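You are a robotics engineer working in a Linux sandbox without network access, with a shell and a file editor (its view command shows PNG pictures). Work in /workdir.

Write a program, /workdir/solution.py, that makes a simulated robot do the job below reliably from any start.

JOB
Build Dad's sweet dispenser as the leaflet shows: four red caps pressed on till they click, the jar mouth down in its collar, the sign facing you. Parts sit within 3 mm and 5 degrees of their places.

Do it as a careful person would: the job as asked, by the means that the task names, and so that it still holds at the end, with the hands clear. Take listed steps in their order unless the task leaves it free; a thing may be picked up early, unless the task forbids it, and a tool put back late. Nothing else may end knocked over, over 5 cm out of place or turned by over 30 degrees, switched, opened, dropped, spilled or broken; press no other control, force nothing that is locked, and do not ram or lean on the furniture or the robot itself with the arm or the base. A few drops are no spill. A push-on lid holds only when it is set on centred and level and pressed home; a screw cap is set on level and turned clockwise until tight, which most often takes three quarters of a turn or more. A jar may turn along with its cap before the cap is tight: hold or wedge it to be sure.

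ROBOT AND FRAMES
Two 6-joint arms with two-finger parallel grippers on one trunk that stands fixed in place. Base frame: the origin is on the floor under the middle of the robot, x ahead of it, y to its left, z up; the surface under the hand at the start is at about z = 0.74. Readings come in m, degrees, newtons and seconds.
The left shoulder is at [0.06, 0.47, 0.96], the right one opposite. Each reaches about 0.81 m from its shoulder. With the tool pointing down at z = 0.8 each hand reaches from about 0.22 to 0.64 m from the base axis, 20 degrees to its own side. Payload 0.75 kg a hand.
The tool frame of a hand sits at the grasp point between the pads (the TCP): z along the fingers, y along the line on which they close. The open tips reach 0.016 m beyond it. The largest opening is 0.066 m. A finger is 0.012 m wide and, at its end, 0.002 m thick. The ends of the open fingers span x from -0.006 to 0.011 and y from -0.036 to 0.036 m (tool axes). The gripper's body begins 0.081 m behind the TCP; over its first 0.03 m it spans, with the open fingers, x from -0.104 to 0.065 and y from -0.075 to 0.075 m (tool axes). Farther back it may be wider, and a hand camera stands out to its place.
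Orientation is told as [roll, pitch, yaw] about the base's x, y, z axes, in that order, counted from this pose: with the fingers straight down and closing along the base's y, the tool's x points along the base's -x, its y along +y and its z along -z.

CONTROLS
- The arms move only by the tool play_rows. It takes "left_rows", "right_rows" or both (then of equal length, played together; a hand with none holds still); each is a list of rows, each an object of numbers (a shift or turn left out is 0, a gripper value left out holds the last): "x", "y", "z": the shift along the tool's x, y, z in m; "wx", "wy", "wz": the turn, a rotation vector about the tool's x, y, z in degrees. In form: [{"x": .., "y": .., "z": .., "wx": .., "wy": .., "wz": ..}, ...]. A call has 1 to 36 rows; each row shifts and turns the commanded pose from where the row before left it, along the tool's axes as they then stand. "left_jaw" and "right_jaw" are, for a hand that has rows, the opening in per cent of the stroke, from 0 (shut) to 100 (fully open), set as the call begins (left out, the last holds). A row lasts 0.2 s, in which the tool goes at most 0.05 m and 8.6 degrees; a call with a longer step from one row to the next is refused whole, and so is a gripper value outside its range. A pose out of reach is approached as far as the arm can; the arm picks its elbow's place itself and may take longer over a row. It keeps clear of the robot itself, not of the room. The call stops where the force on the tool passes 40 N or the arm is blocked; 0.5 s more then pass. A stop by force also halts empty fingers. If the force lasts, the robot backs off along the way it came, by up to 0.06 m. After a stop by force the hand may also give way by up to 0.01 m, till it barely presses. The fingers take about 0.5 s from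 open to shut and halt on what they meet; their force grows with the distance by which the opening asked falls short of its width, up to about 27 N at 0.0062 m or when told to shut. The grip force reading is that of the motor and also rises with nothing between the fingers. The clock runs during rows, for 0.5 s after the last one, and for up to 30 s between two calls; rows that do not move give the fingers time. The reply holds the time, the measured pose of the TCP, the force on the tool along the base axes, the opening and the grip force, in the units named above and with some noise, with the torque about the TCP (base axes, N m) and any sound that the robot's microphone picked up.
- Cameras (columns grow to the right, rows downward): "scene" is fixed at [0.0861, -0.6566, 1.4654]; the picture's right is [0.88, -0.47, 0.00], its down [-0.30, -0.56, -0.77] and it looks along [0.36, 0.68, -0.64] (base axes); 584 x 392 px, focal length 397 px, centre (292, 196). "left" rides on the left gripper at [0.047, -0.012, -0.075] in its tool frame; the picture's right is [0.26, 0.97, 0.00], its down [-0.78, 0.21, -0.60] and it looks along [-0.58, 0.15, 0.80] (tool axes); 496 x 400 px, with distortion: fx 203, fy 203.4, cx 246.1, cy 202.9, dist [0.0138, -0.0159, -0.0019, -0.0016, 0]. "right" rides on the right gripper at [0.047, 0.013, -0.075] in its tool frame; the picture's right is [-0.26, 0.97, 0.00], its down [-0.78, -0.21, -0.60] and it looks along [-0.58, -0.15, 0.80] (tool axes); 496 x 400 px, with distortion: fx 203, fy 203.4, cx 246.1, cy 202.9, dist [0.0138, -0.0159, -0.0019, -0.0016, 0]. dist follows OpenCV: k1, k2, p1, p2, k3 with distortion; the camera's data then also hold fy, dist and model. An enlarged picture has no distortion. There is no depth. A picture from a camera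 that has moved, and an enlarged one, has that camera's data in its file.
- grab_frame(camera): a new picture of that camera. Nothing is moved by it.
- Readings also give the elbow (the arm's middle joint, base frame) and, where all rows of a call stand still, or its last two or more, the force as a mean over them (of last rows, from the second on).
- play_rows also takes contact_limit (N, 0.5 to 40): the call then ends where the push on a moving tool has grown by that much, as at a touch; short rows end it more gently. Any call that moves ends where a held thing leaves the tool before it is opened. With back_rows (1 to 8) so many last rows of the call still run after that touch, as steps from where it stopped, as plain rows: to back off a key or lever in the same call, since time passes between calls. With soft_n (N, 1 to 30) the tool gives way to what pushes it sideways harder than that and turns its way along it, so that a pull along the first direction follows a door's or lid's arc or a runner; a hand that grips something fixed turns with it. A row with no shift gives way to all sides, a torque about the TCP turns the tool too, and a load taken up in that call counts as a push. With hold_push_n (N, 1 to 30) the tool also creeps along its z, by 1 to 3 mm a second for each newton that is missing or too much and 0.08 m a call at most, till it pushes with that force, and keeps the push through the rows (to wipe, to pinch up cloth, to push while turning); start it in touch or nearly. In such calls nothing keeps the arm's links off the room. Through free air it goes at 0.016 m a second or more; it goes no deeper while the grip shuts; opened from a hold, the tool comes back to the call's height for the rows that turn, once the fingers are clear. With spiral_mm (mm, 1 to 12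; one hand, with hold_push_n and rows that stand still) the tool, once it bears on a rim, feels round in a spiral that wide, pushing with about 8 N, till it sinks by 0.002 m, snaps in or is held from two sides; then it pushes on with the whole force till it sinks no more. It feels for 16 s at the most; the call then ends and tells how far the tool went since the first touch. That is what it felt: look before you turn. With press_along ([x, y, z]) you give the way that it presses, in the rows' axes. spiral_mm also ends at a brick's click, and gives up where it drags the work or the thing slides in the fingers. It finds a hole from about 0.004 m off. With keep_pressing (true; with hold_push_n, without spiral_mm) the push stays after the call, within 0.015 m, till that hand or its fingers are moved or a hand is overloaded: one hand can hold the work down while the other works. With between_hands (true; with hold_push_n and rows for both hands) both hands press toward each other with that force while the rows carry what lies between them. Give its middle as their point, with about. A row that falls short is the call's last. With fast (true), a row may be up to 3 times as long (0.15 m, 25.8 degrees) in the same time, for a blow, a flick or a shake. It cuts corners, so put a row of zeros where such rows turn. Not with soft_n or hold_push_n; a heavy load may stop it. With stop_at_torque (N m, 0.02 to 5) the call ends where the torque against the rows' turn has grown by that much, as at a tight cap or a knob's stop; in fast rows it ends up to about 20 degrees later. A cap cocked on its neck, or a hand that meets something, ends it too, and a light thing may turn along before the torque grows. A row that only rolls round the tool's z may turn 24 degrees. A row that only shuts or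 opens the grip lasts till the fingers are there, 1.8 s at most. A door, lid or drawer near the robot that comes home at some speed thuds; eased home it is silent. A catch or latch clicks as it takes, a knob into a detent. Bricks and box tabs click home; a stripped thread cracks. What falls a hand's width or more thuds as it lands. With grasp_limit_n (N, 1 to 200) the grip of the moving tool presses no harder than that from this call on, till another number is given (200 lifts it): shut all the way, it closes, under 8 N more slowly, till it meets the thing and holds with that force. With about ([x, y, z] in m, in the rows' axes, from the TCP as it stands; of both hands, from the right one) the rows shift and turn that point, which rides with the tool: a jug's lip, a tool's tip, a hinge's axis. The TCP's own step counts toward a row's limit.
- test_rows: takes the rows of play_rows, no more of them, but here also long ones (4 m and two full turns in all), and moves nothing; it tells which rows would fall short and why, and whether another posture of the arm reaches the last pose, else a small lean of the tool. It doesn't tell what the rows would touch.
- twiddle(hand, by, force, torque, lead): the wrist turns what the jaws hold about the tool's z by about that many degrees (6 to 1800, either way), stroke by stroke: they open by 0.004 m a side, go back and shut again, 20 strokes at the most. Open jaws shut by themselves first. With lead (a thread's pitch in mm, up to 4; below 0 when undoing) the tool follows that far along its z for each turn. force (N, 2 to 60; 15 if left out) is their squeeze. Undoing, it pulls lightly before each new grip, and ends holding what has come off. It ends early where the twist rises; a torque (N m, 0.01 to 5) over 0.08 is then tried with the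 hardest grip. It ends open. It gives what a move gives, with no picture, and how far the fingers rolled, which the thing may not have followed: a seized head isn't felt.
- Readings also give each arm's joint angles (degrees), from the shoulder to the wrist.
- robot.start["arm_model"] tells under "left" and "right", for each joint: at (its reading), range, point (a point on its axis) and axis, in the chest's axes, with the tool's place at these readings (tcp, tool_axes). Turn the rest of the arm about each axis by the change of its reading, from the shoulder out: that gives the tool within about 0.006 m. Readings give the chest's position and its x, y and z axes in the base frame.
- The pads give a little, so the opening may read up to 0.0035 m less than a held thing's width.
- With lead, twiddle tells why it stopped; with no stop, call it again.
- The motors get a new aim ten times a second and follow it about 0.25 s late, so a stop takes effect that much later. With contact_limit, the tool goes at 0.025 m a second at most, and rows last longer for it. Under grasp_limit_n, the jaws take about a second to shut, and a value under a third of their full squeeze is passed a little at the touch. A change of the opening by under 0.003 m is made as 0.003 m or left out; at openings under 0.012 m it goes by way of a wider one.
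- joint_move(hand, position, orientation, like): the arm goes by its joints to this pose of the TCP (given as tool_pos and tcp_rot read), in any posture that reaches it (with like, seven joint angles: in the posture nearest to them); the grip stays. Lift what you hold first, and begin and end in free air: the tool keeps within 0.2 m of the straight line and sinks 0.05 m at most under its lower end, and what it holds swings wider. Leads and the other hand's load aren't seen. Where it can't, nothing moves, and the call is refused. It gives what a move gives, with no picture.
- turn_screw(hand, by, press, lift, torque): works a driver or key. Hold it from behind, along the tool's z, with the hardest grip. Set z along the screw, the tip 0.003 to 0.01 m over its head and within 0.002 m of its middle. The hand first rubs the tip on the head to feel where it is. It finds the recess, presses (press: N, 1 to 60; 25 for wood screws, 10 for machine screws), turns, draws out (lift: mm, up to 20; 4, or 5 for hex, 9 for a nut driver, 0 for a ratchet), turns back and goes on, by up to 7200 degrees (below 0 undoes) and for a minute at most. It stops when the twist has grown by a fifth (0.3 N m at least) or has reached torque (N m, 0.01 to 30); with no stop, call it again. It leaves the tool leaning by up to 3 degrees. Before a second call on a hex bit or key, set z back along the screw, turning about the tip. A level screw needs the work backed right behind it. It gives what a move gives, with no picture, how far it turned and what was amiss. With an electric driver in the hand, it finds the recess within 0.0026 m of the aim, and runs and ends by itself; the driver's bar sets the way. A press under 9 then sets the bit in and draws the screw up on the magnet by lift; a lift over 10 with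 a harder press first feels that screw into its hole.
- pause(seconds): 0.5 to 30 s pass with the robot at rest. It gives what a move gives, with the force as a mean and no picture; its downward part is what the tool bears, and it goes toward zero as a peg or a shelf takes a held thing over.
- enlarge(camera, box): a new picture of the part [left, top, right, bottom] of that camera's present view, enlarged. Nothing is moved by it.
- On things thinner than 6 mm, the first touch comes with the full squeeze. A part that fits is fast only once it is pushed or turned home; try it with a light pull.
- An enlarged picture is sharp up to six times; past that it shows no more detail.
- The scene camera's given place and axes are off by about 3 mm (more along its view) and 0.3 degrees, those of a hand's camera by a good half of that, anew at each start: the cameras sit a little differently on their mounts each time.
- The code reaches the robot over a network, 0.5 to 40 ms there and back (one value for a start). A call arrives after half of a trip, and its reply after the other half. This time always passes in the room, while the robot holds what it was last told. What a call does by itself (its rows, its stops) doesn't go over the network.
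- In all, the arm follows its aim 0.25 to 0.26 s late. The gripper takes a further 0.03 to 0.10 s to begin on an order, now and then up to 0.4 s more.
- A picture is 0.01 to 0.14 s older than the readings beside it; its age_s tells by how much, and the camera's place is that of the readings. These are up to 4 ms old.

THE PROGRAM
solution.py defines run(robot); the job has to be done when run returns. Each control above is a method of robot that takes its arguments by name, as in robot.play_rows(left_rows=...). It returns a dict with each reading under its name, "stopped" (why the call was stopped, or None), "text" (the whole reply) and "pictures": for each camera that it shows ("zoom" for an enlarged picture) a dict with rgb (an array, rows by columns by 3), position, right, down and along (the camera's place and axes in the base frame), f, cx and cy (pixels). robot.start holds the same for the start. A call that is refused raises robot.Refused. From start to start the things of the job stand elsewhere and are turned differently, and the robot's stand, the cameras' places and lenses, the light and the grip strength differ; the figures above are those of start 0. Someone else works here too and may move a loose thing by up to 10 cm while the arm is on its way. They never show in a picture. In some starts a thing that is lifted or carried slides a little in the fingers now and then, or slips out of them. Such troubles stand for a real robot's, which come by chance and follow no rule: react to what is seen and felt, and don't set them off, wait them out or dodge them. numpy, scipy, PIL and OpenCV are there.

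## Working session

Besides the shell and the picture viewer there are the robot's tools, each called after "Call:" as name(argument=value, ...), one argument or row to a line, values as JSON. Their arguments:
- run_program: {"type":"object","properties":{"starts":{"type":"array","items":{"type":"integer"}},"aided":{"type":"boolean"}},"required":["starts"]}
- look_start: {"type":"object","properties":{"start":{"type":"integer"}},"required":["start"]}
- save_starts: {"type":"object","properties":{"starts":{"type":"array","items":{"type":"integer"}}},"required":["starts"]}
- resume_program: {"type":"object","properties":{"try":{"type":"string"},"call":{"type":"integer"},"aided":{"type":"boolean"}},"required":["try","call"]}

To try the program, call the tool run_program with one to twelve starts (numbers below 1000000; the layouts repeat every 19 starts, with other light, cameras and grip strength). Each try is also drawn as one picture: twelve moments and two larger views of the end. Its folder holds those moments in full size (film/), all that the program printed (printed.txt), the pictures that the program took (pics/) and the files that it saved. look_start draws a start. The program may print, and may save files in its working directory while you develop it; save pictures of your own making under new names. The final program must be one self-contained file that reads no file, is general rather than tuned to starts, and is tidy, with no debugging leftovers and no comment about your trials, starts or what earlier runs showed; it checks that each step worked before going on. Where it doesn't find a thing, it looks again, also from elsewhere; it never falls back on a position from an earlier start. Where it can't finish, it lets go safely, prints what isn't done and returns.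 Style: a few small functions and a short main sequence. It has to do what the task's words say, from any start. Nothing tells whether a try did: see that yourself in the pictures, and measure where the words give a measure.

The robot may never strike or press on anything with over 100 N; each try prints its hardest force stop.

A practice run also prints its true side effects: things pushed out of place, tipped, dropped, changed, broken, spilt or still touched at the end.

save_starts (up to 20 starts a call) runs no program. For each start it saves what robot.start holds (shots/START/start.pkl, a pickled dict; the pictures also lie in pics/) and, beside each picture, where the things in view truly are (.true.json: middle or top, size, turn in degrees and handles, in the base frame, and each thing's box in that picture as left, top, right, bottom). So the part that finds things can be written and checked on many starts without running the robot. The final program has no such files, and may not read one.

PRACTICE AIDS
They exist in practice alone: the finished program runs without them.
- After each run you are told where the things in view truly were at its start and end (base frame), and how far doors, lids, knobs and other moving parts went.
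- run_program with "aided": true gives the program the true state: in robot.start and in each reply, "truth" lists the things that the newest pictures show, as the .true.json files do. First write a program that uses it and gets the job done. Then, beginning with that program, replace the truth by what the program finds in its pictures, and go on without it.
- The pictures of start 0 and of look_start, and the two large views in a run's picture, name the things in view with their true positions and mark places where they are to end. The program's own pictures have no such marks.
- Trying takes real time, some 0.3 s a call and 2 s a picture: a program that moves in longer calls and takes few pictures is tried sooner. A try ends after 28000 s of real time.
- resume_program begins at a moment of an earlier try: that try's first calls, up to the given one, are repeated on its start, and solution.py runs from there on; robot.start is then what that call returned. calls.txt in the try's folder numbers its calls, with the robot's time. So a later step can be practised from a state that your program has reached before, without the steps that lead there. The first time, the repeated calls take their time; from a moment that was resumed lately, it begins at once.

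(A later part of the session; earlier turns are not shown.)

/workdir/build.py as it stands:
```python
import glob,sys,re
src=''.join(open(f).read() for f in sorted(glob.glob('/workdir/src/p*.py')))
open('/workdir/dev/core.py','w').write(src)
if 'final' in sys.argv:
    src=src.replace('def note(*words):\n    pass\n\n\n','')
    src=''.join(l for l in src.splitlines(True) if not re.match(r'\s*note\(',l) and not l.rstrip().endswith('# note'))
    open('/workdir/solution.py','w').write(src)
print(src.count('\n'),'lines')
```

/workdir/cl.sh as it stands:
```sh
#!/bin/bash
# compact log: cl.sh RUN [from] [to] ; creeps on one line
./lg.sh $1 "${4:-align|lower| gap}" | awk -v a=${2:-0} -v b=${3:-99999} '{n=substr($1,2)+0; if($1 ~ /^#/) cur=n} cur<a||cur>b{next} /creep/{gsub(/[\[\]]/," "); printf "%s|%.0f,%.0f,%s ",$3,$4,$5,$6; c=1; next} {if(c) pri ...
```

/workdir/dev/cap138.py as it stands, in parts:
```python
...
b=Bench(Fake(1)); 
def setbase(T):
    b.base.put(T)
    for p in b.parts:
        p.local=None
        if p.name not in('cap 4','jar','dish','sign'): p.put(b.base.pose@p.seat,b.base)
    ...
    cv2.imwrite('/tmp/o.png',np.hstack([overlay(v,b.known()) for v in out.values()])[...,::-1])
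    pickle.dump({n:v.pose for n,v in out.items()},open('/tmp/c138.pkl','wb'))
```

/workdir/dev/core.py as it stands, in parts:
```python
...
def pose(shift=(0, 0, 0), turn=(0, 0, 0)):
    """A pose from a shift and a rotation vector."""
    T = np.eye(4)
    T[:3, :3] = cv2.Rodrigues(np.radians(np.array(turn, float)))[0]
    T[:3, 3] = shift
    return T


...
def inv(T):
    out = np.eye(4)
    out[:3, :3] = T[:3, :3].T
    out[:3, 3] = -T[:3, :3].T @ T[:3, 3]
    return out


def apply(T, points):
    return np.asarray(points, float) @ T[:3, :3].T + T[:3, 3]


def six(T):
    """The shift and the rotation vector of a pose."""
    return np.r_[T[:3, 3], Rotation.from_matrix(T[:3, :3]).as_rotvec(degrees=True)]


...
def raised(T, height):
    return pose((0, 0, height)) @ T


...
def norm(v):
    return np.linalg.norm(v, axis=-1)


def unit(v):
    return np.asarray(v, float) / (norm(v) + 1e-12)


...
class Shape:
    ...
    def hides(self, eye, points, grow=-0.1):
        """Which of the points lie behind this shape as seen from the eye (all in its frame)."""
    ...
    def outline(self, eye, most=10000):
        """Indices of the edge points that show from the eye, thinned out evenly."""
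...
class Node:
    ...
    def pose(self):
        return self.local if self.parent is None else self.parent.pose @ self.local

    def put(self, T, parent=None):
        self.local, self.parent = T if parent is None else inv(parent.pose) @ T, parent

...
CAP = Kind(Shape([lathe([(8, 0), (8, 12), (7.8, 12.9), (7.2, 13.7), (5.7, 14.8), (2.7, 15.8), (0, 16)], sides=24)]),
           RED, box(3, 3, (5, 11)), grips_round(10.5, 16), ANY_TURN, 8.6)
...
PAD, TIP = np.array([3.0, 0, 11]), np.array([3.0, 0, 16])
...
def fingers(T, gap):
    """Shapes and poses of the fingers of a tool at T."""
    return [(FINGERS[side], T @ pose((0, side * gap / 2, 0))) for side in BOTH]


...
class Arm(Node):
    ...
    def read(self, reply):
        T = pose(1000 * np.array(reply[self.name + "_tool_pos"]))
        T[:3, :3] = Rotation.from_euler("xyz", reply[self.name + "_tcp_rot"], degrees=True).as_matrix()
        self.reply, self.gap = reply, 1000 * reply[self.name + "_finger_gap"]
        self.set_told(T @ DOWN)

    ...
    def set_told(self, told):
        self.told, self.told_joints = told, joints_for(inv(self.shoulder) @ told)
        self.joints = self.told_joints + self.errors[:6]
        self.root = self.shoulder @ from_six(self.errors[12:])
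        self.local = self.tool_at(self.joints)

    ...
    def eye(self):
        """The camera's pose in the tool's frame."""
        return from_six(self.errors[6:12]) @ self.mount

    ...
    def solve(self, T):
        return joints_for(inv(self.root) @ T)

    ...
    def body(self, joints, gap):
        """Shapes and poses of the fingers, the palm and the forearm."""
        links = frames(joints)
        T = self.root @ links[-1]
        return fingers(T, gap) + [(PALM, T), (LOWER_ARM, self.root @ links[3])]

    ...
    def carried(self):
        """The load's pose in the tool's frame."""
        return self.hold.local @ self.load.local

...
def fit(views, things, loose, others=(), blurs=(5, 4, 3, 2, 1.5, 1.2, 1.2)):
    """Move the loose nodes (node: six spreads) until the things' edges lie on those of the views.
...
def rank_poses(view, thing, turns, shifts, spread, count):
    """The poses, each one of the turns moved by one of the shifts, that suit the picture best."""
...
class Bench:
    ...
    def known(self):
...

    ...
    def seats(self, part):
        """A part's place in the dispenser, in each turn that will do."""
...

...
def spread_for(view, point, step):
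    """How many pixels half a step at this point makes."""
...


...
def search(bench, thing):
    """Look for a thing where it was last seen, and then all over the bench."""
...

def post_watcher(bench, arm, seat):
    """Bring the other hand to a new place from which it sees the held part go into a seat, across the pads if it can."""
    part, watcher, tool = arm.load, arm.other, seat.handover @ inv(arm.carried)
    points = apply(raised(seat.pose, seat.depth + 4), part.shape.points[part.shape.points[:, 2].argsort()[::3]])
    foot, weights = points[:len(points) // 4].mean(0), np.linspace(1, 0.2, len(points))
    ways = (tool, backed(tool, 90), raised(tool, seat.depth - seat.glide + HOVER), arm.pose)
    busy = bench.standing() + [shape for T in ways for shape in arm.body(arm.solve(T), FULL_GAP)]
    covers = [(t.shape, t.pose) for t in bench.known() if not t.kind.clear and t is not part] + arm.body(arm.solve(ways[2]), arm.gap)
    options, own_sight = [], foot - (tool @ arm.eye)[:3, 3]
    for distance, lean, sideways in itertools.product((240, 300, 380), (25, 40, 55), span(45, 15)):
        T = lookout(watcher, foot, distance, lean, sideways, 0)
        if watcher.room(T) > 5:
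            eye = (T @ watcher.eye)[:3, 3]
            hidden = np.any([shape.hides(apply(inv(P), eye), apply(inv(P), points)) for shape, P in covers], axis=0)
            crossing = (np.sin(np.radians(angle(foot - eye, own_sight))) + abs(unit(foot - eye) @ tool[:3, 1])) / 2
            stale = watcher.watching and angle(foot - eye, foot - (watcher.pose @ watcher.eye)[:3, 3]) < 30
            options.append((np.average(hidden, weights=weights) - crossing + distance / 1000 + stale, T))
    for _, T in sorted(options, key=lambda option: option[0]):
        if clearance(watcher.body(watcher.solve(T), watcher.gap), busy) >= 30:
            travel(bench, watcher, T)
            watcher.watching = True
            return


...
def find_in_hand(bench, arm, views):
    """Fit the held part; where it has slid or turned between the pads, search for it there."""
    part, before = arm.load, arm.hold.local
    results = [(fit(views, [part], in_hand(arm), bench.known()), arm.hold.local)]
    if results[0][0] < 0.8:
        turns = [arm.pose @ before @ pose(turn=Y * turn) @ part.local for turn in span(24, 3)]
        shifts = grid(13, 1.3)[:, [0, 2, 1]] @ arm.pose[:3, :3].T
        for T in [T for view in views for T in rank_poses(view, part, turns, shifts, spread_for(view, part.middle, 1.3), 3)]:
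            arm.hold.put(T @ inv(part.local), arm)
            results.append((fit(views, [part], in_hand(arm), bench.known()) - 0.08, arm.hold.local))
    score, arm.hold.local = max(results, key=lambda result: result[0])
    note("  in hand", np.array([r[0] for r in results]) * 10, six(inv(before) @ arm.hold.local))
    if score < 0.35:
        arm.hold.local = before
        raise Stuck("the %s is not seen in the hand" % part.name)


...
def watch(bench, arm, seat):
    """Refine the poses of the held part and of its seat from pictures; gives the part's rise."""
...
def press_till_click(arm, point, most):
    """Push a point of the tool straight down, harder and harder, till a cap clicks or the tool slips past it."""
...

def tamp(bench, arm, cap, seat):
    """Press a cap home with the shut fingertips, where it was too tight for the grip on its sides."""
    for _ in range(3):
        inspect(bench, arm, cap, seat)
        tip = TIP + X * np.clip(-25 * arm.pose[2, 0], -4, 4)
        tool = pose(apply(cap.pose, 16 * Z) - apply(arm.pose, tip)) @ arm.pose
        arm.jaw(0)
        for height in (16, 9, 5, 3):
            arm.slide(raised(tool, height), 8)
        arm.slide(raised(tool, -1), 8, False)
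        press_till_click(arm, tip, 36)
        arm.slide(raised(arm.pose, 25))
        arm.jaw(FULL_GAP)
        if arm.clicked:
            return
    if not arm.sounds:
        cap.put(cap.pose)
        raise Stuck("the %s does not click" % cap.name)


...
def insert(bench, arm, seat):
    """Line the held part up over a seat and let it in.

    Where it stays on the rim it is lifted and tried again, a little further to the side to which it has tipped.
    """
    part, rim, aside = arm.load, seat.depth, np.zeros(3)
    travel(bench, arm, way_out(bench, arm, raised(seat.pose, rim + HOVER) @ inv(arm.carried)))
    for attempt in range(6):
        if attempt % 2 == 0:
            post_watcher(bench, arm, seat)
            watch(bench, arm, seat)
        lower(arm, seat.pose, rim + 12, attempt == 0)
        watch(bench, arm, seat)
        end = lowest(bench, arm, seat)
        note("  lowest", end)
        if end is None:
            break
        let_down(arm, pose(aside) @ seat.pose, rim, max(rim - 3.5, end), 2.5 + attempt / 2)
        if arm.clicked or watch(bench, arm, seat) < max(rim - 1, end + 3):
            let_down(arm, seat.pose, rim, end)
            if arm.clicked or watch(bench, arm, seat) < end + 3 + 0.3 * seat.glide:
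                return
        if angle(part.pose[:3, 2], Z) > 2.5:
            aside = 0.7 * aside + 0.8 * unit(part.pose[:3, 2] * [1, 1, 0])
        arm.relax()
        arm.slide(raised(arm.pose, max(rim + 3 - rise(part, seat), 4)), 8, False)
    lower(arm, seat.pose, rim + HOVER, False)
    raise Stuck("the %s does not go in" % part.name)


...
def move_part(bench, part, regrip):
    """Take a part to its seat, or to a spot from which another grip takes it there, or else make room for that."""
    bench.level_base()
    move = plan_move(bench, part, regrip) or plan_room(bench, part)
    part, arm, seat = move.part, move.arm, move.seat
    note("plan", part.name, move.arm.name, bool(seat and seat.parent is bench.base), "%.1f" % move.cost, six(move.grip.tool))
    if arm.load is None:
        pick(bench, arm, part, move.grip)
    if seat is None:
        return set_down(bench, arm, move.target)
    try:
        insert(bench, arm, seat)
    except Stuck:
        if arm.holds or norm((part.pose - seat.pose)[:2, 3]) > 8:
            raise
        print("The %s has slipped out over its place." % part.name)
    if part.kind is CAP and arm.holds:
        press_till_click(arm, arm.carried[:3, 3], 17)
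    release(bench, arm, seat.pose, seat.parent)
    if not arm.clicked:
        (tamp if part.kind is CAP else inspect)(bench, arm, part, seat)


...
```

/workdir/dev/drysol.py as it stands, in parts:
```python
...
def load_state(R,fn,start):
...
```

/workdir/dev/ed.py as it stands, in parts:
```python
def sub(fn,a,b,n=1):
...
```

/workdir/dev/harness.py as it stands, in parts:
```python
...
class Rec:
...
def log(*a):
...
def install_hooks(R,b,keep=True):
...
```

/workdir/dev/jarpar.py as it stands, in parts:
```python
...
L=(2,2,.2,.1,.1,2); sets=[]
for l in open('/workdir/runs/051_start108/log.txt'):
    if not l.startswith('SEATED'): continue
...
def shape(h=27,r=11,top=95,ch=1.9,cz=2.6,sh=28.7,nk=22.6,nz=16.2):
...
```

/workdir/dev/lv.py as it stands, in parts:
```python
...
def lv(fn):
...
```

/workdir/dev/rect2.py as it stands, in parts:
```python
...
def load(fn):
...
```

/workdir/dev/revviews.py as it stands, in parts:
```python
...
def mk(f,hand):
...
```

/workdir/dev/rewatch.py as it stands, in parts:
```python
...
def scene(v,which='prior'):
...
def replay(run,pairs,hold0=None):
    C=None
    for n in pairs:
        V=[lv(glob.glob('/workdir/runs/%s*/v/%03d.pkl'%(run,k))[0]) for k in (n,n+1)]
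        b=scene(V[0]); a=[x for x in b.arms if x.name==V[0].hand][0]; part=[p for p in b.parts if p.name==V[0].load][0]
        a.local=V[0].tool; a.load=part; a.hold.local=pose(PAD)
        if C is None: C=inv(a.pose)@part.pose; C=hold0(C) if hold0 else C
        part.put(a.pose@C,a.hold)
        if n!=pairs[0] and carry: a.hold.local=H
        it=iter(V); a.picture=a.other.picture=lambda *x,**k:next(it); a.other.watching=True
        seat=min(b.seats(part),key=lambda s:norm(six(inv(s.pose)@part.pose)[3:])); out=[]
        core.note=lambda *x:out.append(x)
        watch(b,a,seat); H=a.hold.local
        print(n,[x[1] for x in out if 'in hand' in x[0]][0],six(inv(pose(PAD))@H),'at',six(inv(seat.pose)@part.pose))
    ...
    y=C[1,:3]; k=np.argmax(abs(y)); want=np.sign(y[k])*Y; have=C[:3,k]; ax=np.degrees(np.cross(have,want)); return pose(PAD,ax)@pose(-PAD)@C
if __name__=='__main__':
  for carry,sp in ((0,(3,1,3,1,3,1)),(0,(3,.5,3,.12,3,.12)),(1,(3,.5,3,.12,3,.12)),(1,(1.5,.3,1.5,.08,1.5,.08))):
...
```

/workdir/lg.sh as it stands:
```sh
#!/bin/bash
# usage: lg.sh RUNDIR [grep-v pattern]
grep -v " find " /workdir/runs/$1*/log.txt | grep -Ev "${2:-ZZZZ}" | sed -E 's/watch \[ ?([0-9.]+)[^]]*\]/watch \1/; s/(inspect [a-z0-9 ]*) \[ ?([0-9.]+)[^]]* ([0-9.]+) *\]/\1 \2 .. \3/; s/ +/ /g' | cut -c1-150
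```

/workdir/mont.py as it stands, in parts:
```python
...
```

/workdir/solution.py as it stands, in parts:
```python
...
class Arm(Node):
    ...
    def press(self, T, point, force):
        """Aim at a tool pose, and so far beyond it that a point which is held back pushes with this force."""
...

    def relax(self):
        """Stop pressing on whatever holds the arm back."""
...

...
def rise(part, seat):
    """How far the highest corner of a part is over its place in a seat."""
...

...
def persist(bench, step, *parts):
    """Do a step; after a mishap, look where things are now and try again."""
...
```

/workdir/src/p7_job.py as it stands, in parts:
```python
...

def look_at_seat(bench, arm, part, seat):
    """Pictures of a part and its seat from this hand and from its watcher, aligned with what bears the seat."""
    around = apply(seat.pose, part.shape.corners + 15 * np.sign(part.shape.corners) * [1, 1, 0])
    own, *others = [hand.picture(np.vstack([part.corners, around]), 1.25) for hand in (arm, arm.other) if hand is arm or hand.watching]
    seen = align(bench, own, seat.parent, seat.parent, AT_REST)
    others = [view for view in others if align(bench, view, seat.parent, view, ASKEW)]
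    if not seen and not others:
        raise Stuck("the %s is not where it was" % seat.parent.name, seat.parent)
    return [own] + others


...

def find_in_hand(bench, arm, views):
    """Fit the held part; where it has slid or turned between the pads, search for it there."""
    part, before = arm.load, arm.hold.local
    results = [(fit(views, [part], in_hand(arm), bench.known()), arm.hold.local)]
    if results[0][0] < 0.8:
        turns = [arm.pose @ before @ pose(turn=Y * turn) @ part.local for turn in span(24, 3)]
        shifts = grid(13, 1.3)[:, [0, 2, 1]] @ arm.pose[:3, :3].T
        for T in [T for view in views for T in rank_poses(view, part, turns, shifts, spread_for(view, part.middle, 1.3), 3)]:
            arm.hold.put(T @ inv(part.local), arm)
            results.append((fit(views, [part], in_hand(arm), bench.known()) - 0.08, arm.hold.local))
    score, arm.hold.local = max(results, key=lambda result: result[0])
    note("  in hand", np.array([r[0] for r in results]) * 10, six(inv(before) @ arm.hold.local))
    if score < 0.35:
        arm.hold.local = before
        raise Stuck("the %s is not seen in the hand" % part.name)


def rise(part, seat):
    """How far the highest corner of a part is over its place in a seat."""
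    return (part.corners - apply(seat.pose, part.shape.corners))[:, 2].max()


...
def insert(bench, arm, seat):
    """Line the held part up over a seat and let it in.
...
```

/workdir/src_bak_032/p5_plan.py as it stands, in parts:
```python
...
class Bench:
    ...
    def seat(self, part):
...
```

```bash
cd /workdir/dev && cat ed.py && python3 - <<'E'
from ed import sub
sub('p7_job','''def post_watcher(bench, arm, seat):''','''def hidden_by(covers, eye, points, grow=-0.1):
    """Which of the points lie behind one of these (shape, pose) as seen from the eye."""
    return np.any([shape.hides(apply(inv(P), eye), apply(inv(P), points), grow) for shape, P in covers], axis=0)


def depth_cue(part, T, eye, sight, covers, hand):
    """How many mm of a part's outline at T show from the eye in such a way that they tell its depth along a line of sight."""
    ids = part.shape.outline(apply(inv(T), eye))
    points = apply(T, part.shape.points[ids])
    normals = np.cross(part.shape.along[ids] @ T[:3, :3].T, points - eye)
    shown = ~(hidden_by(covers, eye, points) | hidden_by(hand, eye, points, 2.5))
    return shown @ (part.shape.length[ids] * (normals @ unit(sight) / (norm(normals) + 1e-9)) ** 2)


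def post_watcher(bench, arm, seat):''')
sub('p7_job','''    covers = [(t.shape, t.pose) for t in bench.known() if not t.kind.clear and t is not part] + arm.body(arm.solve(ways[2]), arm.gap)
''','''    covers = [(t.shape, t.pose) for t in bench.known() if not t.kind.clear and t is not part]
    hand_over, hand_down = [arm.body(arm.solve(T), arm.gap) for T in (ways[2], raised(tool, 2))]
''')
sub('p7_job','''            hidden = np.any([shape.hides(apply(inv(P), eye), apply(inv(P), points)) for shape, P in covers], axis=0)
''','''            hidden = np.average(hidden_by(covers + hand_over, eye, points), weights=weights)
            cue = depth_cue(part, raised(seat.handover, 2), eye, own_sight, covers, hand_down) * (240 / distance) ** 2
''')
sub('p7_job','''options.append((np.average(hidden, weights=weights) - crossing + distance / 1000 + stale, T))''','''options.append((hidden + 2 * max(0, 1 - cue / 15) - crossing + distance / 1000 + stale, T))''')
sub('p7_job','''    """Fit the held part; where it has slid or turned between the pads, search for it there."""
    part, before = arm.load, arm.hold.local
''','''    """Fit the held part; if that is poor, search for it between the pads and along the hand's line of sight."""
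    part, before = arm.load, arm.hold.local
''')
sub('p7_job','''        for T in [T for view in views for T in rank_poses(view, part, turns, shifts, spread_for(view, part.middle, 1.3), 3)]:
            arm.hold.put''','''        starts = [T for view in views for T in rank_poses(view, part, turns, shifts, spread_for(view, part.middle, 1.3), 3)]
        starts += [pose(depth * unit(part.middle - views[0].pose[:3, 3])) @ part.pose for depth in (-6, -3, 3, 6)]
        for T in starts:
            arm.hold.put''')
sub('p7_job','''def tamp(bench, arm, cap, seat):''','''def press_home(bench, arm, seat):
    """Press the held cap on; if it does not click, look from a new place whether it is down on its peg at all."""
    press_till_click(arm, arm.carried[:3, 3], 17)
    if arm.clicked or not arm.holds:
        return True
    post_watcher(bench, arm, seat)
    return watch(bench, arm, seat) < 3.5


def tamp(bench, arm, cap, seat):''')
sub('p7_job','''            if arm.clicked or watch(bench, arm, seat) < end + 3 + 0.3 * seat.glide:
                return
''','''            down = arm.clicked or watch(bench, arm, seat) < end + 3 + 0.3 * seat.glide
            if down and (part.kind is not CAP or press_home(bench, arm, seat)):
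                return
''')
sub('p7_job','''    """Line the held part up over a seat and let it in.
''','''    """Line the held part up over a seat and let it in; a cap is pressed on.
''')
sub('p7_job','''    if part.kind is CAP and arm.holds:
        press_till_click(arm, arm.carried[:3, 3], 17)
''','')
E
cd .. && python3 build.py && diff -r src src_bak_053 | head -90
```

```text
def sub(fn,a,b,n=1):
    fn='/workdir/src/'+fn if '/' not in fn else fn
    s=open(fn).read(); assert s.count(a)>=1,(fn,a); assert n!=1 or s.count(a)==1,('many',fn,a); open(fn,'w').write(s.replace(a,b))
1885 linesTraceback (most recent call last):
  File "<stdin>", line 2, in <module>
  File "/workdir/dev/ed.py", line 3, in sub
    s=open(fn).read(); assert s.count(a)>=1,(fn,a); assert n!=1 or s.count(a)==1,('many',fn,a); open(fn,'w').write(s.replace(a,b))
      ~~~~^^^^
FileNotFoundError: [Errno 2] No such file or directory: '/workdir/src/p7_job'
```

```bash
cd /workdir/dev && python3 - <<'E'
from ed import sub as s0
sub=lambda a,b:s0('p7_job.py',a,b)
sub('''def post_watcher(bench, arm, seat):''','''def hidden_by(covers, eye, points, grow=-0.1):
    """Which of the points lie behind one of these (shape, pose) as seen from the eye."""
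    return np.any([shape.hides(apply(inv(P), eye), apply(inv(P), points), grow) for shape, P in covers], axis=0)


def depth_cue(part, T, eye, sight, covers, hand):
    """How many mm of a part's outline at T show from the eye in such a way that they tell its depth along a line of sight."""
    ids = part.shape.outline(apply(inv(T), eye))
    points = apply(T, part.shape.points[ids])
    normals = np.cross(part.shape.along[ids] @ T[:3, :3].T, points - eye)
    shown = ~(hidden_by(covers, eye, points) | hidden_by(hand, eye, points, 2.5))
    return shown @ (part.shape.length[ids] * (normals @ unit(sight) / (norm(normals) + 1e-9)) ** 2)


def post_watcher(bench, arm, seat):''')
sub('''    covers = [(t.shape, t.pose) for t in bench.known() if not t.kind.clear and t is not part] + arm.body(arm.solve(ways[2]), arm.gap)
''','''    covers = [(t.shape, t.pose) for t in bench.known() if not t.kind.clear and t is not part]
    hand_over, hand_down = [arm.body(arm.solve(T), arm.gap) for T in (ways[2], raised(tool, 2))]
''')
sub('''            hidden = np.any([shape.hides(apply(inv(P), eye), apply(inv(P), points)) for shape, P in covers], axis=0)
''','''            hidden = np.average(hidden_by(covers + hand_over, eye, points), weights=weights)
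            cue = depth_cue(part, raised(seat.handover, 2), eye, own_sight, covers, hand_down) * (240 / distance) ** 2
''')
sub('''options.append((np.average(hidden, weights=weights) - crossing + distance / 1000 + stale, T))''','''options.append((hidden + 2 * max(0, 1 - cue / 15) - crossing + distance / 1000 + stale, T))''')
sub('''    """Fit the held part; where it has slid or turned between the pads, search for it there."""
''','''    """Fit the held part; if that is poor, search for it between the pads and along the hand's line of sight."""
''')
sub('''        for T in [T for view in views for T in rank_poses(view, part, turns, shifts, spread_for(view, part.middle, 1.3), 3)]:
            arm.hold.put''','''        starts = [T for view in views for T in rank_poses(view, part, turns, shifts, spread_for(view, part.middle, 1.3), 3)]
        starts += [pose(depth * unit(part.middle - views[0].pose[:3, 3])) @ part.pose for depth in (-6, -3, 3, 6)]
        for T in starts:
            arm.hold.put''')
sub('''def tamp(bench, arm, cap, seat):''','''def press_home(bench, arm, seat):
    """Press the held cap on; if it does not click, look from a new place whether it is down on its peg at all."""
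    press_till_click(arm, arm.carried[:3, 3], 17)
    if arm.clicked or not arm.holds:
        return True
    post_watcher(bench, arm, seat)
    return watch(bench, arm, seat) < 3.5


def tamp(bench, arm, cap, seat):''')
sub('''            if arm.clicked or watch(bench, arm, seat) < end + 3 + 0.3 * seat.glide:
                return
''','''            down = arm.clicked or watch(bench, arm, seat) < end + 3 + 0.3 * seat.glide
            if down and (part.kind is not CAP or press_home(bench, arm, seat)):
                return
''')
sub('''    """Line the held part up over a seat and let it in.
''','''    """Line the held part up over a seat and let it in; a cap is pressed on.
''')
sub('''    if part.kind is CAP and arm.holds:
        press_till_click(arm, arm.carried[:3, 3], 17)
''','')
E
cd .. && python3 build.py; cat > /tmp/pw2.py <<'E'
import sys; sys.path.insert(0,'/workdir/dev')
from rewatch import *
import re,collections,time,importlib.util
from multiprocessing import Pool
old=open('/workdir/src_bak_053/p7_job.py').read(); old=old[old.index('def post_watcher'):old.index('def look_at_seat')].replace('def post_watcher','def old_watcher'); exec(old,core.__dict__)
def one(run):
    out=[]; first=False; got=[]; core.travel=lambda b,w,T:got.append(T)
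    for l in open(run+'/log.txt'):
        if re.search(r' plan .* (left|right) True',l): first=True
        m=re.match(r'#(\d+)  watch (\d)',l)
        if not(m and first): continue
        first=False; v=lv(run+'/v/%03d.pkl'%(int(m.group(1))-int(m.group(2))+1)); b=scene(v)
        if not v.load: continue
        a=[x for x in b.arms if x.name==v.hand][0]; part=[p for p in b.parts if p.name==v.load][0]
        a.set_told(v.tool); a.gap=v.gap; a.load=part; part.put(part.pose,a.hold); a.other.gap=66
        seat=min(b.seats(part),key=lambda s:norm(six(inv(s.pose)@part.pose)[3:])); got.clear()
        core.old_watcher(b,a,seat); a.other.watching=False; t=time.process_time(); core.post_watcher(b,a,seat)
        out.append((part.name[:3] if part.kind is CAP else part.name,len(got)==2 and np.allclose(*got),time.process_time()-t))
    return out
if __name__=='__main__':
    R=sum(Pool(2).map(one,sorted(glob.glob('/workdir/runs/04[34]_*'))),[]); by=collections.defaultdict(list)
    for r in R: by[r[0]].append(r[1:])
    for k,v in by.items(): print(k,len(v),'same',sum(x[0] for x in v),'cpu %.1f'%np.mean([x[1] for x in v]))
E
cd dev; time python3 /tmp/pw2.py
```

```text
1911 lines
chute 18 same 18 cpu 0.3
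right side board 19 same 19 cpu 0.4
left side board 18 same 18 cpu 0.4
drum 18 same 18 cpu 0.4
acrylic pane 18 same 18 cpu 0.3
back panel 18 same 18 cpu 0.3
top plate 18 same 18 cpu 0.4
cap 75 same 31 cpu 0.2
jar 19 same 19 cpu 0.4
dish 20 same 20 cpu 0.4
sign 16 same 16 cpu 0.3
real	1m8.080s
user	2m9.672s
sys	0m0.228s
```

```bash
cd /workdir/dev && cat > /tmp/c4.py <<'E'
import sys; sys.path.insert(0,'/workdir/dev')
from cap138 import *
old=open('/workdir/src_bak_053/p7_job.py').read(); old=old[old.index('def find_in_hand'):old.index('def rise')].replace('def find_in_hand','def old_find'); exec(old,core.__dict__)
B,P=pickle.load(open('/tmp/c138.pkl','rb')); setbase(B); arm=b.arms[1]; cap=[p for p in b.parts if p.name=='cap 4'][0]; seat=B@cap.seat
core.note=lambda *a:print('    ',a[1])
for n,false in ((762,(1.63,-1.11,5.52)),(769,(1.19,-1.41,3.19))):
    own,w=mk(R%n,'right'),mk(R%(n+1),'left'); own.local,w.local=P[n],P[n+1]
    tool=own.pose@inv(arm.mount); own.fingers=[(s,inv(own.pose)@T) for s,T in fingers(tool,14.5)]
    w.fingers=[]; w.other_arm=[(s,inv(w.pose)@T) for s,T in fingers(tool,14.5)]
    cap.local=None; cap.parent=None; things=[t for t in b.known() if not t.kind.clear]
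    for v in (own,w): fit([v],things,{v:(8,8,8,2,2,2)},b.known())
    for f in (core.old_find,core.find_in_hand):
        arm.local=own.pose@inv(arm.mount); arm.load=cap; arm.hold.local=pose(PAD); cap.put(seat@pose(false),arm.hold)
        f(b,arm,[own,w]); print(n,f.__name__,six(inv(seat)@cap.pose))
E
python3 /tmp/c4.py; cat explift.py; grep "== state" ../runs/044_start108/log.txt | cut -c1-60
```

```text
     [6.52 5.61 5.29 5.94 3.56 4.43 3.99]
762 old_find [ 1.71 -1.28  5.67  0.19 -0.49  0.04]
     [6.52 5.61 5.29 5.94 3.56 4.43 3.99 8.24 7.12 5.57 5.2 ]
762 find_in_hand [ 3.01 -2.56 10.21  2.42  3.45  0.03]
     [6.62 6.03 5.22 5.19 4.3  4.61 4.24]
769 old_find [ 1.14 -1.62  3.28  0.75  0.49  0.09]
     [6.62 6.03 5.22 5.19 4.3  4.61 4.24 8.27 5.66 5.43 6.15]
769 find_in_hand [ 2.4  -3.02  7.77  2.19  4.09  0.1 ]
import sys; sys.path.insert(0,'/workdir/dev')
from harness import *
RESUME=None
def run(robot):
    R=Rec(robot)
    try:
        b=load_state(R,*RESUME); install_hooks(R,b); jaw=Arm.jaw; todo=[1]
        def loose(a,gap):
            if gap==0 and todo: todo.pop(); gap=20
            jaw(a,gap)
        Arm.jaw=loose
        for p in b.parts[1:3]: persist(b,install,p)
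        Arm.jaw=jaw
    except Exception: log(traceback.format_exc()); print(traceback.format_exc()[-120:])
    CUR['flush']()
== state survey call 54 time 156.2 142.2 cpu 39
== state base call 79 time 162.1 201.3 cpu 41
== state chute call 123 time 285.1 235.0 cpu 44
== state right_side_board call 164 time 360.9 322.2 cpu 47
== state left_side_board call 210 time 441.6 394.7 cpu 49
== state drum call 263 time 546.1 474.1 cpu 52
== state acrylic_pane call 312 time 582.1 655.7 cpu 56
== state back_panel call 361 time 689.2 768.1 cpu 59
== state top_plate call 402 time 803.8 839.8 cpu 64
== state cap_1 call 478 time 1024.5 949.5 cpu 78
== state cap_2 call 551 time 1159.7 1116.1 cpu 90
== state cap_3 call 592 time 1197.8 1230.0 cpu 93
== state cap_4 call 637 time 1273.6 1313.8 cpu 95
== state jar call 676 time 1346.8 1386.9 cpu 99
== state dish call 717 time 1456.2 1426.3 cpu 102
== state sign call 757 time 1491.7 1523.6 cpu 105
== state review call 768 time 1543.3 1546.2 cpu 107
```

```bash
cd /workdir && cat > dev/expcap.py <<'E'
import sys; sys.path.insert(0,'/workdir/dev')
from harness import *
RESUME=None
def run(robot):
    R=Rec(robot)
    try:
        b=load_state(R,*RESUME); install_hooks(R,b); watch,press=core.watch,core.press_till_click; st=dict(blind=0,n=0,soft=0)
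        def blind_watch(bench,arm,seat):
            st['n']+=1
            if not st['blind'] or st['n']<2: return watch(bench,arm,seat)
            if st['n']==2:
                watch(bench,arm,seat); part=arm.load; s=unit(part.middle-(arm.pose@arm.eye)[:3,3])
                arm.hold.put(pose(s*5.6+unit(s*[1,1,0])*1.5)@part.pose@inv(part.local),arm); log('INJECT')
            return rise(arm.load,seat)
        def my_press(arm,point,most):
            st['blind']=0
            if st['soft']: st['soft']=0; log('NO PRESS'); return arm.relax()
            press(arm,point,most)
        core.watch,core.press_till_click=blind_watch,my_press
        caps=[p for p in b.parts if p.kind is CAP]
        st.update(blind=1,n=0); persist(b,install,caps[0])
        st.update(blind=0,soft=1); persist(b,install,caps[1])
        for p in caps[2:]: persist(b,install,p)
        core.watch,core.press_till_click=watch,press
    except Exception: log(traceback.format_exc()); print(traceback.format_exc()[-120:])
    CUR['flush']()
E
sed 's#^RESUME=None#RESUME=("/workdir/runs/044_start108/state_top_plate.pkl",108)#' dev/expcap.py > solution.py && timeout 500 python3 dev/drysol.py 2>&1 | tail -8
```

```text
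#640   creep 1.1 [-0.   0.   1.2  0.2  1.4  0. ]
#641   creep 0.3 [-0.   0.   0.3  0.2  1.4 -0. ]
#643   align [9.] [0. 0. 0. 0. 0. 0.]
#643   align [9.] [0. 0. 0. 0. 0. 0.]
#643   in hand [9.] [0. 0. 0. 0. 0. 0.]
#643  watch 2 9.0 [0. 0. 0. 0. 0. 0.] at [-0.   0.   0.3  0.2  1.4 -0. ] rise 0.5
#644   press 4 [-1.7 -3.1 -7. ] [-0.5, -0.4, 0.3]
#645   press 7 [ -1.8  -3.9 -12.1] [-0.5, -0.4, 0.3]
```

Call:
resume_program(
  try="044_start108",
  call=402,
)

```text
start 108: the program ran to its end; ended at 2896 s after 973 calls; force stops 0; side effects: cd cap3 is still touched; picture: runs/054_start108/film.png
truly, at the start (base frame, m): oak dispenser base middle [0.519, 0.018, 0.759], turned -76.0 degrees; sweet chute middle [0.546, 0.23, 0.765], turned -90.0 degrees; grooved side board middle [0.546, 0.345, 0.816], turned -90.0 degrees; grooved side board middle [0.545, 0.415, 0.816], turned -90.0 degrees; dosing drum middle [0.4, 0.262, 0.773], turned -90.0 degrees; dispenser panel middle [0.58, -0.27, 0.78], turned -90.0 degrees; acrylic pane middle [0.58, -0.362, 0.78], turned -90.0 degrees; collared top plate middle [0.425, -0.217, 0.759], turned -136.0 degrees; upturned glass jar middle [0.358, -0.377, 0.793], turned -109.0 degrees; sweet dish middle [0.434, 0.393, 0.755], turned 18.0 degrees; chalkboard sign middle [0.58, -0.178, 0.773], turned -90.0 degrees; dowel cap middle [0.51, -0.162, 0.754], turned -90.0 degrees; dowel cap middle [0.435, -0.367, 0.754], turned 148.0 degrees; dowel cap middle [0.51, -0.222, 0.754], turned -90.0 degrees; dowel cap middle [0.478, -0.338, 0.754], turned -23.0 degrees; fittings tray middle [0.475, -0.27, 0.751], turned -90.0 degrees
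truly, at the end (base frame, m): oak dispenser base middle [0.369, 0.014, 0.759], turned -89.0 degrees; sweet chute middle [0.395, 0.014, 0.789], turned -89.0 degrees; grooved side board middle [0.395, -0.02, 0.824], turned 91.0 degrees; grooved side board middle [0.394, 0.049, 0.824], turned -89.0 degrees; dosing drum middle [0.395, 0.008, 0.844], turned -89.0 degrees; collared top plate middle [0.394, 0.014, 0.883], turned 91.0 degrees; upturned glass jar middle [0.358, -0.377, 0.793], turned -109.0 degrees; sweet dish middle [0.434, 0.395, 0.755], turned 17.0 degrees; dowel cap middle [0.51, -0.162, 0.754], turned -90.0 degrees; dowel cap middle [0.435, -0.367, 0.754], turned 148.0 degrees; dowel cap middle [0.51, -0.222, 0.754], turned -90.0 degrees; dowel cap middle [0.416, 0.048, 0.917], turned -168.0 degrees; fittings tray middle [0.475, -0.27, 0.751], turned -90.0 degrees; woodwork tray middle [0.477, 0.313, 0.759], turned -89.0 degrees; sweet dispenser leaflet middle [0.788, 0.069, 0.873], turned -90.0 degrees
Mishap: the cap 1 is not in its place
Mishap: the cap 1 does not go in
Mishap: the base is not where it was
Mishap: the cap 1 does not go in
Mishap: the cap 1 does not go in
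Mishap: the cap 1 does not go in
Mishap: the cap 1 does not go in
ore.py", line 1681, in insert
    raise Stuck("the %s does not go in" % part.name)
core.Stuck: the cap 1 does not go in
```

```bash
cd /workdir && ./cl.sh 054_start108 402 560 | cut -c1-260 | head -90
```

```text
#402 plan cap 1 right False 8.9 [ 0.2 -0.9 21.9 -131.9 101.2 23.3]
#407 look cap 1 9.4 [ 0.5 2 0 0 0 0.3]
#412 grasp cap 1 [ 1.5 1.3 1.3 -0.4 0.1 -0.2]
#415 lifted cap 1 [9.4] 1.0
#419 in hand [9.4] [-0.1 -0.9 0.6 0.1 -0.8 0 ]
15.1|-3,2,15.1 14.4|-3,1,14.4 9.2|-1,0,9.2 3.4|1,-1,3.4 1.5|2,-1,1.5 0.0|0,-1,0 -0.8|0,1,0.4 -1.6|0,1,-0.4 -2.4|0,1,-0.4 -3.2|0,1,-0.4 -4.0|0,1,-0.4 -4.8|0,1,-0.4 
#435 plan cap 1 left True 2.4 [ -0.5 -0.8 21.9 -81 140.4 14.3]
#438 look cap 1 9.7 [ 0.2 0.1 -0.2 0 0 -2.4]
#443 grasp cap 1 [-1.7 -1.7 0.3 0.3 -0.3 -0.2]
#446 lifted cap 1 [9.5] 1.0
#450 in hand [9.3] [-0.3 -0.5 -1.8 0.1 -1.4 0 ]
#450 watch 2 9.5 [-0.3 -0.7 -2 0 -1.2 0 ] at [ 3.3 3.1 41.6 1.2 -0.5 -0.7] rise 41.8
#453 in hand [9.7] [ 0.1 0.2 0.4 -0.1 -1.6 0.1]
#453 watch 2 9.6 [ 0.1 0.2 0.5 -0.3 -1.4 0.1] at [ 0.9 1.1 18.7 1.5 -0.8 -0.1] rise 18.9
INJECT
#453 lowest 1.0
14.7|3,6,14.7 13.2|2,1,13.2 11.2|0,0,11.2 10.3|0,0,10.3 9.5|0,1,10.1 8.3|-1,-1,8.3 7.5|-1,0,7.9 6.7|1,-1,7 5.9|0,0,6.7 4.3|0,1,4.3 4.3|0,1,4.3 2.6|-1,2,4.3 1.8|-1,1,4.3 1.0|0,0,4.5 0.2|1,0,4.3 -0.6|0,0,4.3 -1.4|-1,-1,4.3 -2.2|0,1,4 -3.0|0,0,3.8 -3.8|0,1,3.8 -4
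#476 press 4 [0.7 0 0.4] [0.1, -0.9, 7.8]
#477 press 7 [ 1.3 1.3 -0.2] [-1.7, 0.3, 10.3]
#478 press 10 [ 1.4 3.7 -6 ] [1.6, -0.7, 8.1]
#479 press 13 [ 1.7 4.6 -7.6] [-0.7, 2.6, 10.4]
#480 press 16 [ 1.6 4.8 -7.8] [-4.9, 7.0, 12.2]
#485 in hand [5.4 8.1 8.1 8 6.6 5.6 8.2 3.7 4.3 8 8 ] [-3.4 0.2 1.2 0 16.6 0 ]
#485 watch 2 8.7 [-4.2 0.4 2.7 0.1 16.8 0 ] at [ -2.5 -2.8 -4.4 -17 8.2 0.3] rise -1.9
#487 TEXT heard: thud
#491 inspect cap 1 2 . 1.6 [ 0.2 0.3 5 -1.1 -1 0.1]
#491 STUCK the cap 1 is not in its place
#505 plan cap 1 left True 3.2 [ 0 2.9 21.5 110.4 110.4 -29.6]
#507 look cap 1 8.6 [-1.2 -5.6 0.4 0 -0.2 -1.1]
#513 grasp cap 1 [ 4.7 1.6 -1.2 -0.1 0.1 -1 ]
#516 lifted cap 1 [9.] 1.0
#520 in hand [6.5 6.3 5.5 7.5 7.4 7.9 7.3 6.6 7.4 4.7 2.1] [ 4.3 0.4 -5.3 0 -20 0 ]
#520 watch 2 7.7 [ 4.6 0.3 -5.8 0.1 -21.2 -0.1] at [ -5.2 -6.7 39.3 -21.3 -0.3 -1.5] rise 42.3
#523 in hand [7.8 6.2 4.9 6.3 8.2 8 8.2 4.7 6.1 5 2.8] [-1.5 0.2 1.2 0.2 28.4 -0.1]
#523 watch 2 9.0 [-1.6 0.1 0.9 0.6 30.2 -0.5] at [ 3.9 3.4 24.5 30.2 1.1 0.8] rise 28.5
#523 lowest 2.0
24.4|4,3,24.5 20.7|1,2,20.7 16.4|1,1,16.4 16.1|0,1,16.1 15.9|1,1,15.9 15.6|1,0,15.6 12.7|2,-1,15.8 11.1|2,-2,15.4 
#532 in hand [8.4] [ 0.4 0.1 -0.5 0.6 0.5 -0.3]
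#532 watch 2 8.3 [ 0.3 0.2 -0.4 0.9 0.9 -0.5] at [ 1.9 1.1 14.5 28.4 3.5 0.4] rise 18.3
#537 in hand [7.2 4.9 4.8 7.3 7.2 3.8 4.7 6.1 6 5.6 3.8] [ 0 -0.2 0.9 -0.1 -17 0.1]
#537 watch 2 8.4 [ -0.1 -0.3 1 -0.3 -16.7 0.1] at [ 1.8 0 16.8 -15.6 0 0.3] rise 18.9
#537 lowest 1.0
16.8|2,1,16.8 17.3|0,2,17.3 14.7|0,0,14.7 12.6|0,0,12.6 12.5|1,0,12.5 11.0|0,0,11 11.0|0,0,11 11.0|0,-1,11 10.9|0,-1,10.9 10.9|0,-1,10.9 10.7|0,0,10.8 9.9|1,0,10.7 9.1|1,0,10.7 8.3|1,1,10.4 7.5|1,1,10.5 6.7|1,0,10.4 3.5|1,5,3.5 
#555 in hand [8.8] [-0.1 0.2 -0.3 -0.3 -0.6 0.2]
#555 watch 2 9.0 [-0.2 0.5 0.2 -0.3 -1.5 0.2] at [ 2.2 6.8 3.1 -17.8 1.5 0.1] rise 5.6
3.2|2,7,3.1 2.1|2,5,4.2 1.3|2,2,5.2 0.5|2,2,5 -0.3|2,2,5 -1.1|2,2,4.6 
```

```bash
cd /workdir/runs/054_start108/v && python3 ../../../mont.py 2 0.9 452.jpg 453.jpg 484.jpg 485.jpg 507.jpg 519.jpg
```

```text
(no output)
```

View /tmp/m.png

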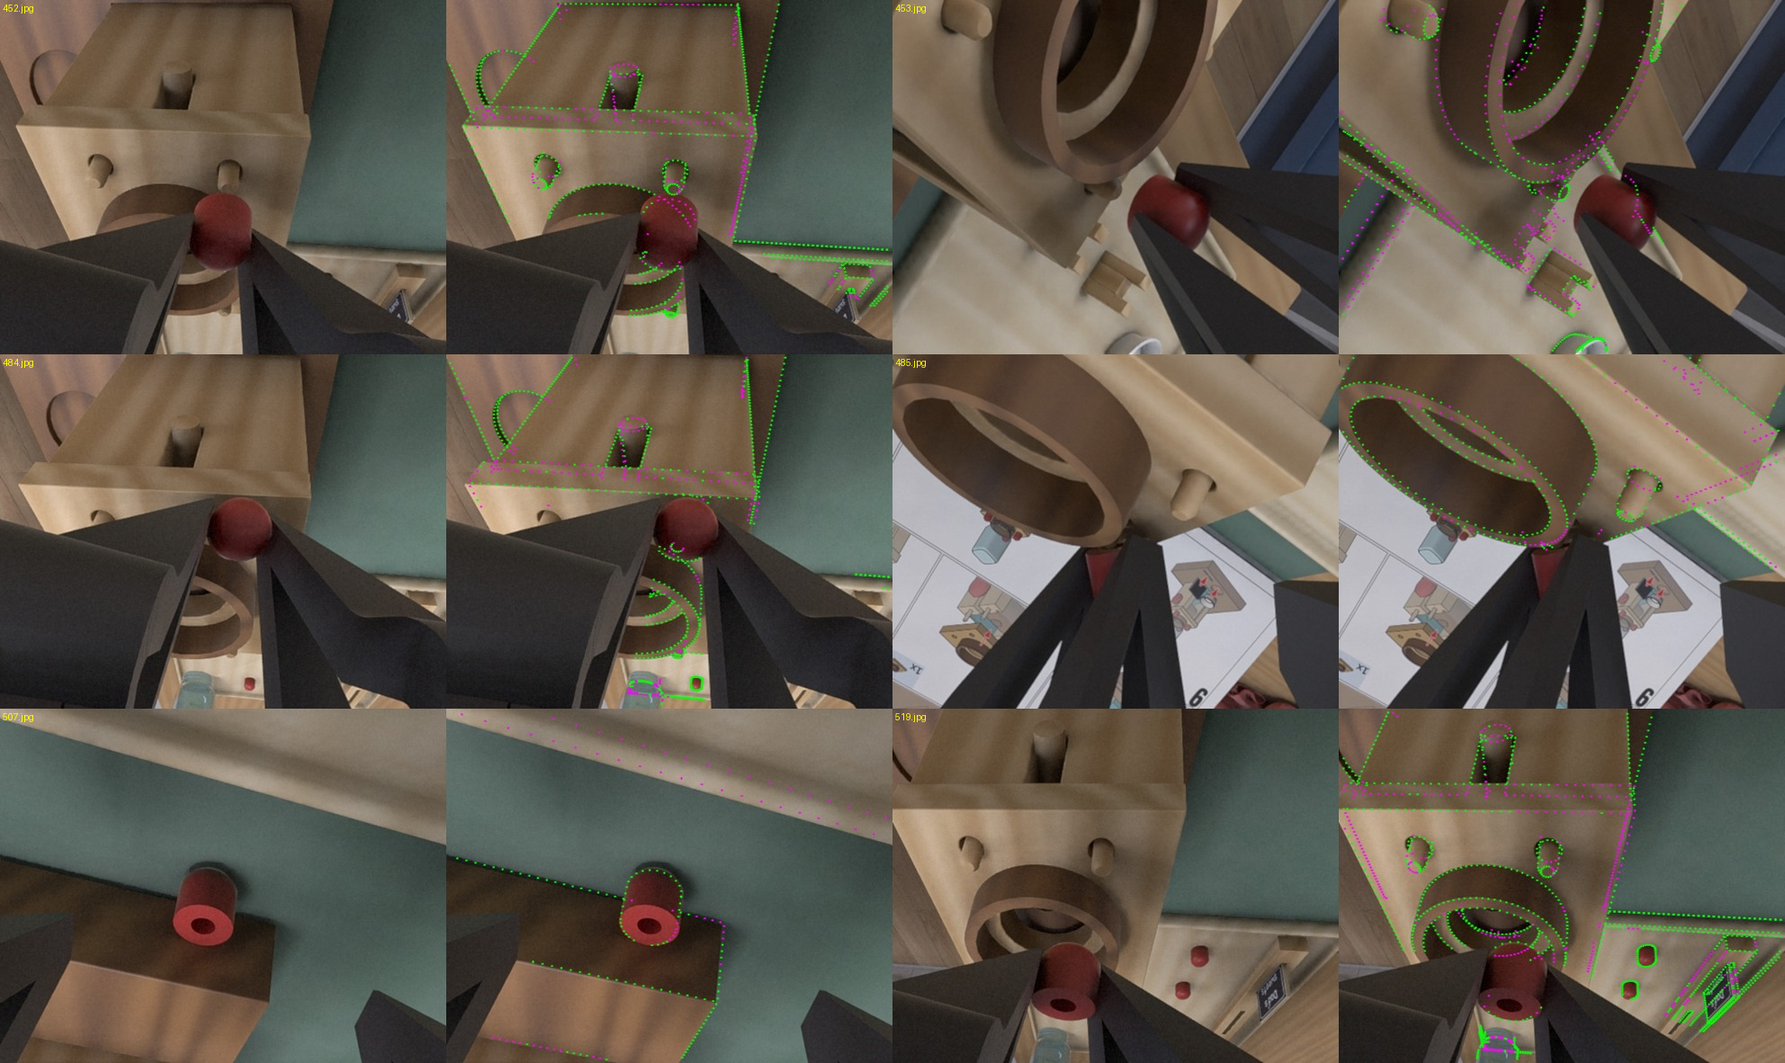

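```bash
cd /workdir && cat runs/053_start13[02]/printed.txt; for s in 130 132; do grep -n -i "left the\|stopp" runs/053_start$s/calls.txt | head; done; head -3 runs/053_start130/calls.txt; grep -l "left the tool\|slipped" runs/*/printed.txt runs/*/log.txt | tr '\n' ' '
```

```text
Mishap: the left arm was stopped: stopped in row 8 (left hand): the held thing left the tool; the commanded pose is now the measured one
The dispenser is built.
Mishap: the right arm was stopped: stopped in row 6 (right hand): the held thing left the tool; the commanded pose is now the measured one
Mishap: something is in the way of the right hand
Mishap: the jar does not go in
Mishap: the dish is not where it was
The dispenser is built.
1 4.0 s play_rows
2 7.9 s play_rows
3 12.0 s play_rows
runs/044_start106/printed.txt runs/044_start113/printed.txt runs/044_start96/printed.txt runs/047_start124/printed.txt runs/053_start130/printed.txt runs/053_start132/printed.txt runs/024_start1/log.txt runs/039_start71/log.txt runs/043_start82/log.txt runs/044_start106/log.txt runs/044_start113/log.txt runs/044_start96/log.txt 
```

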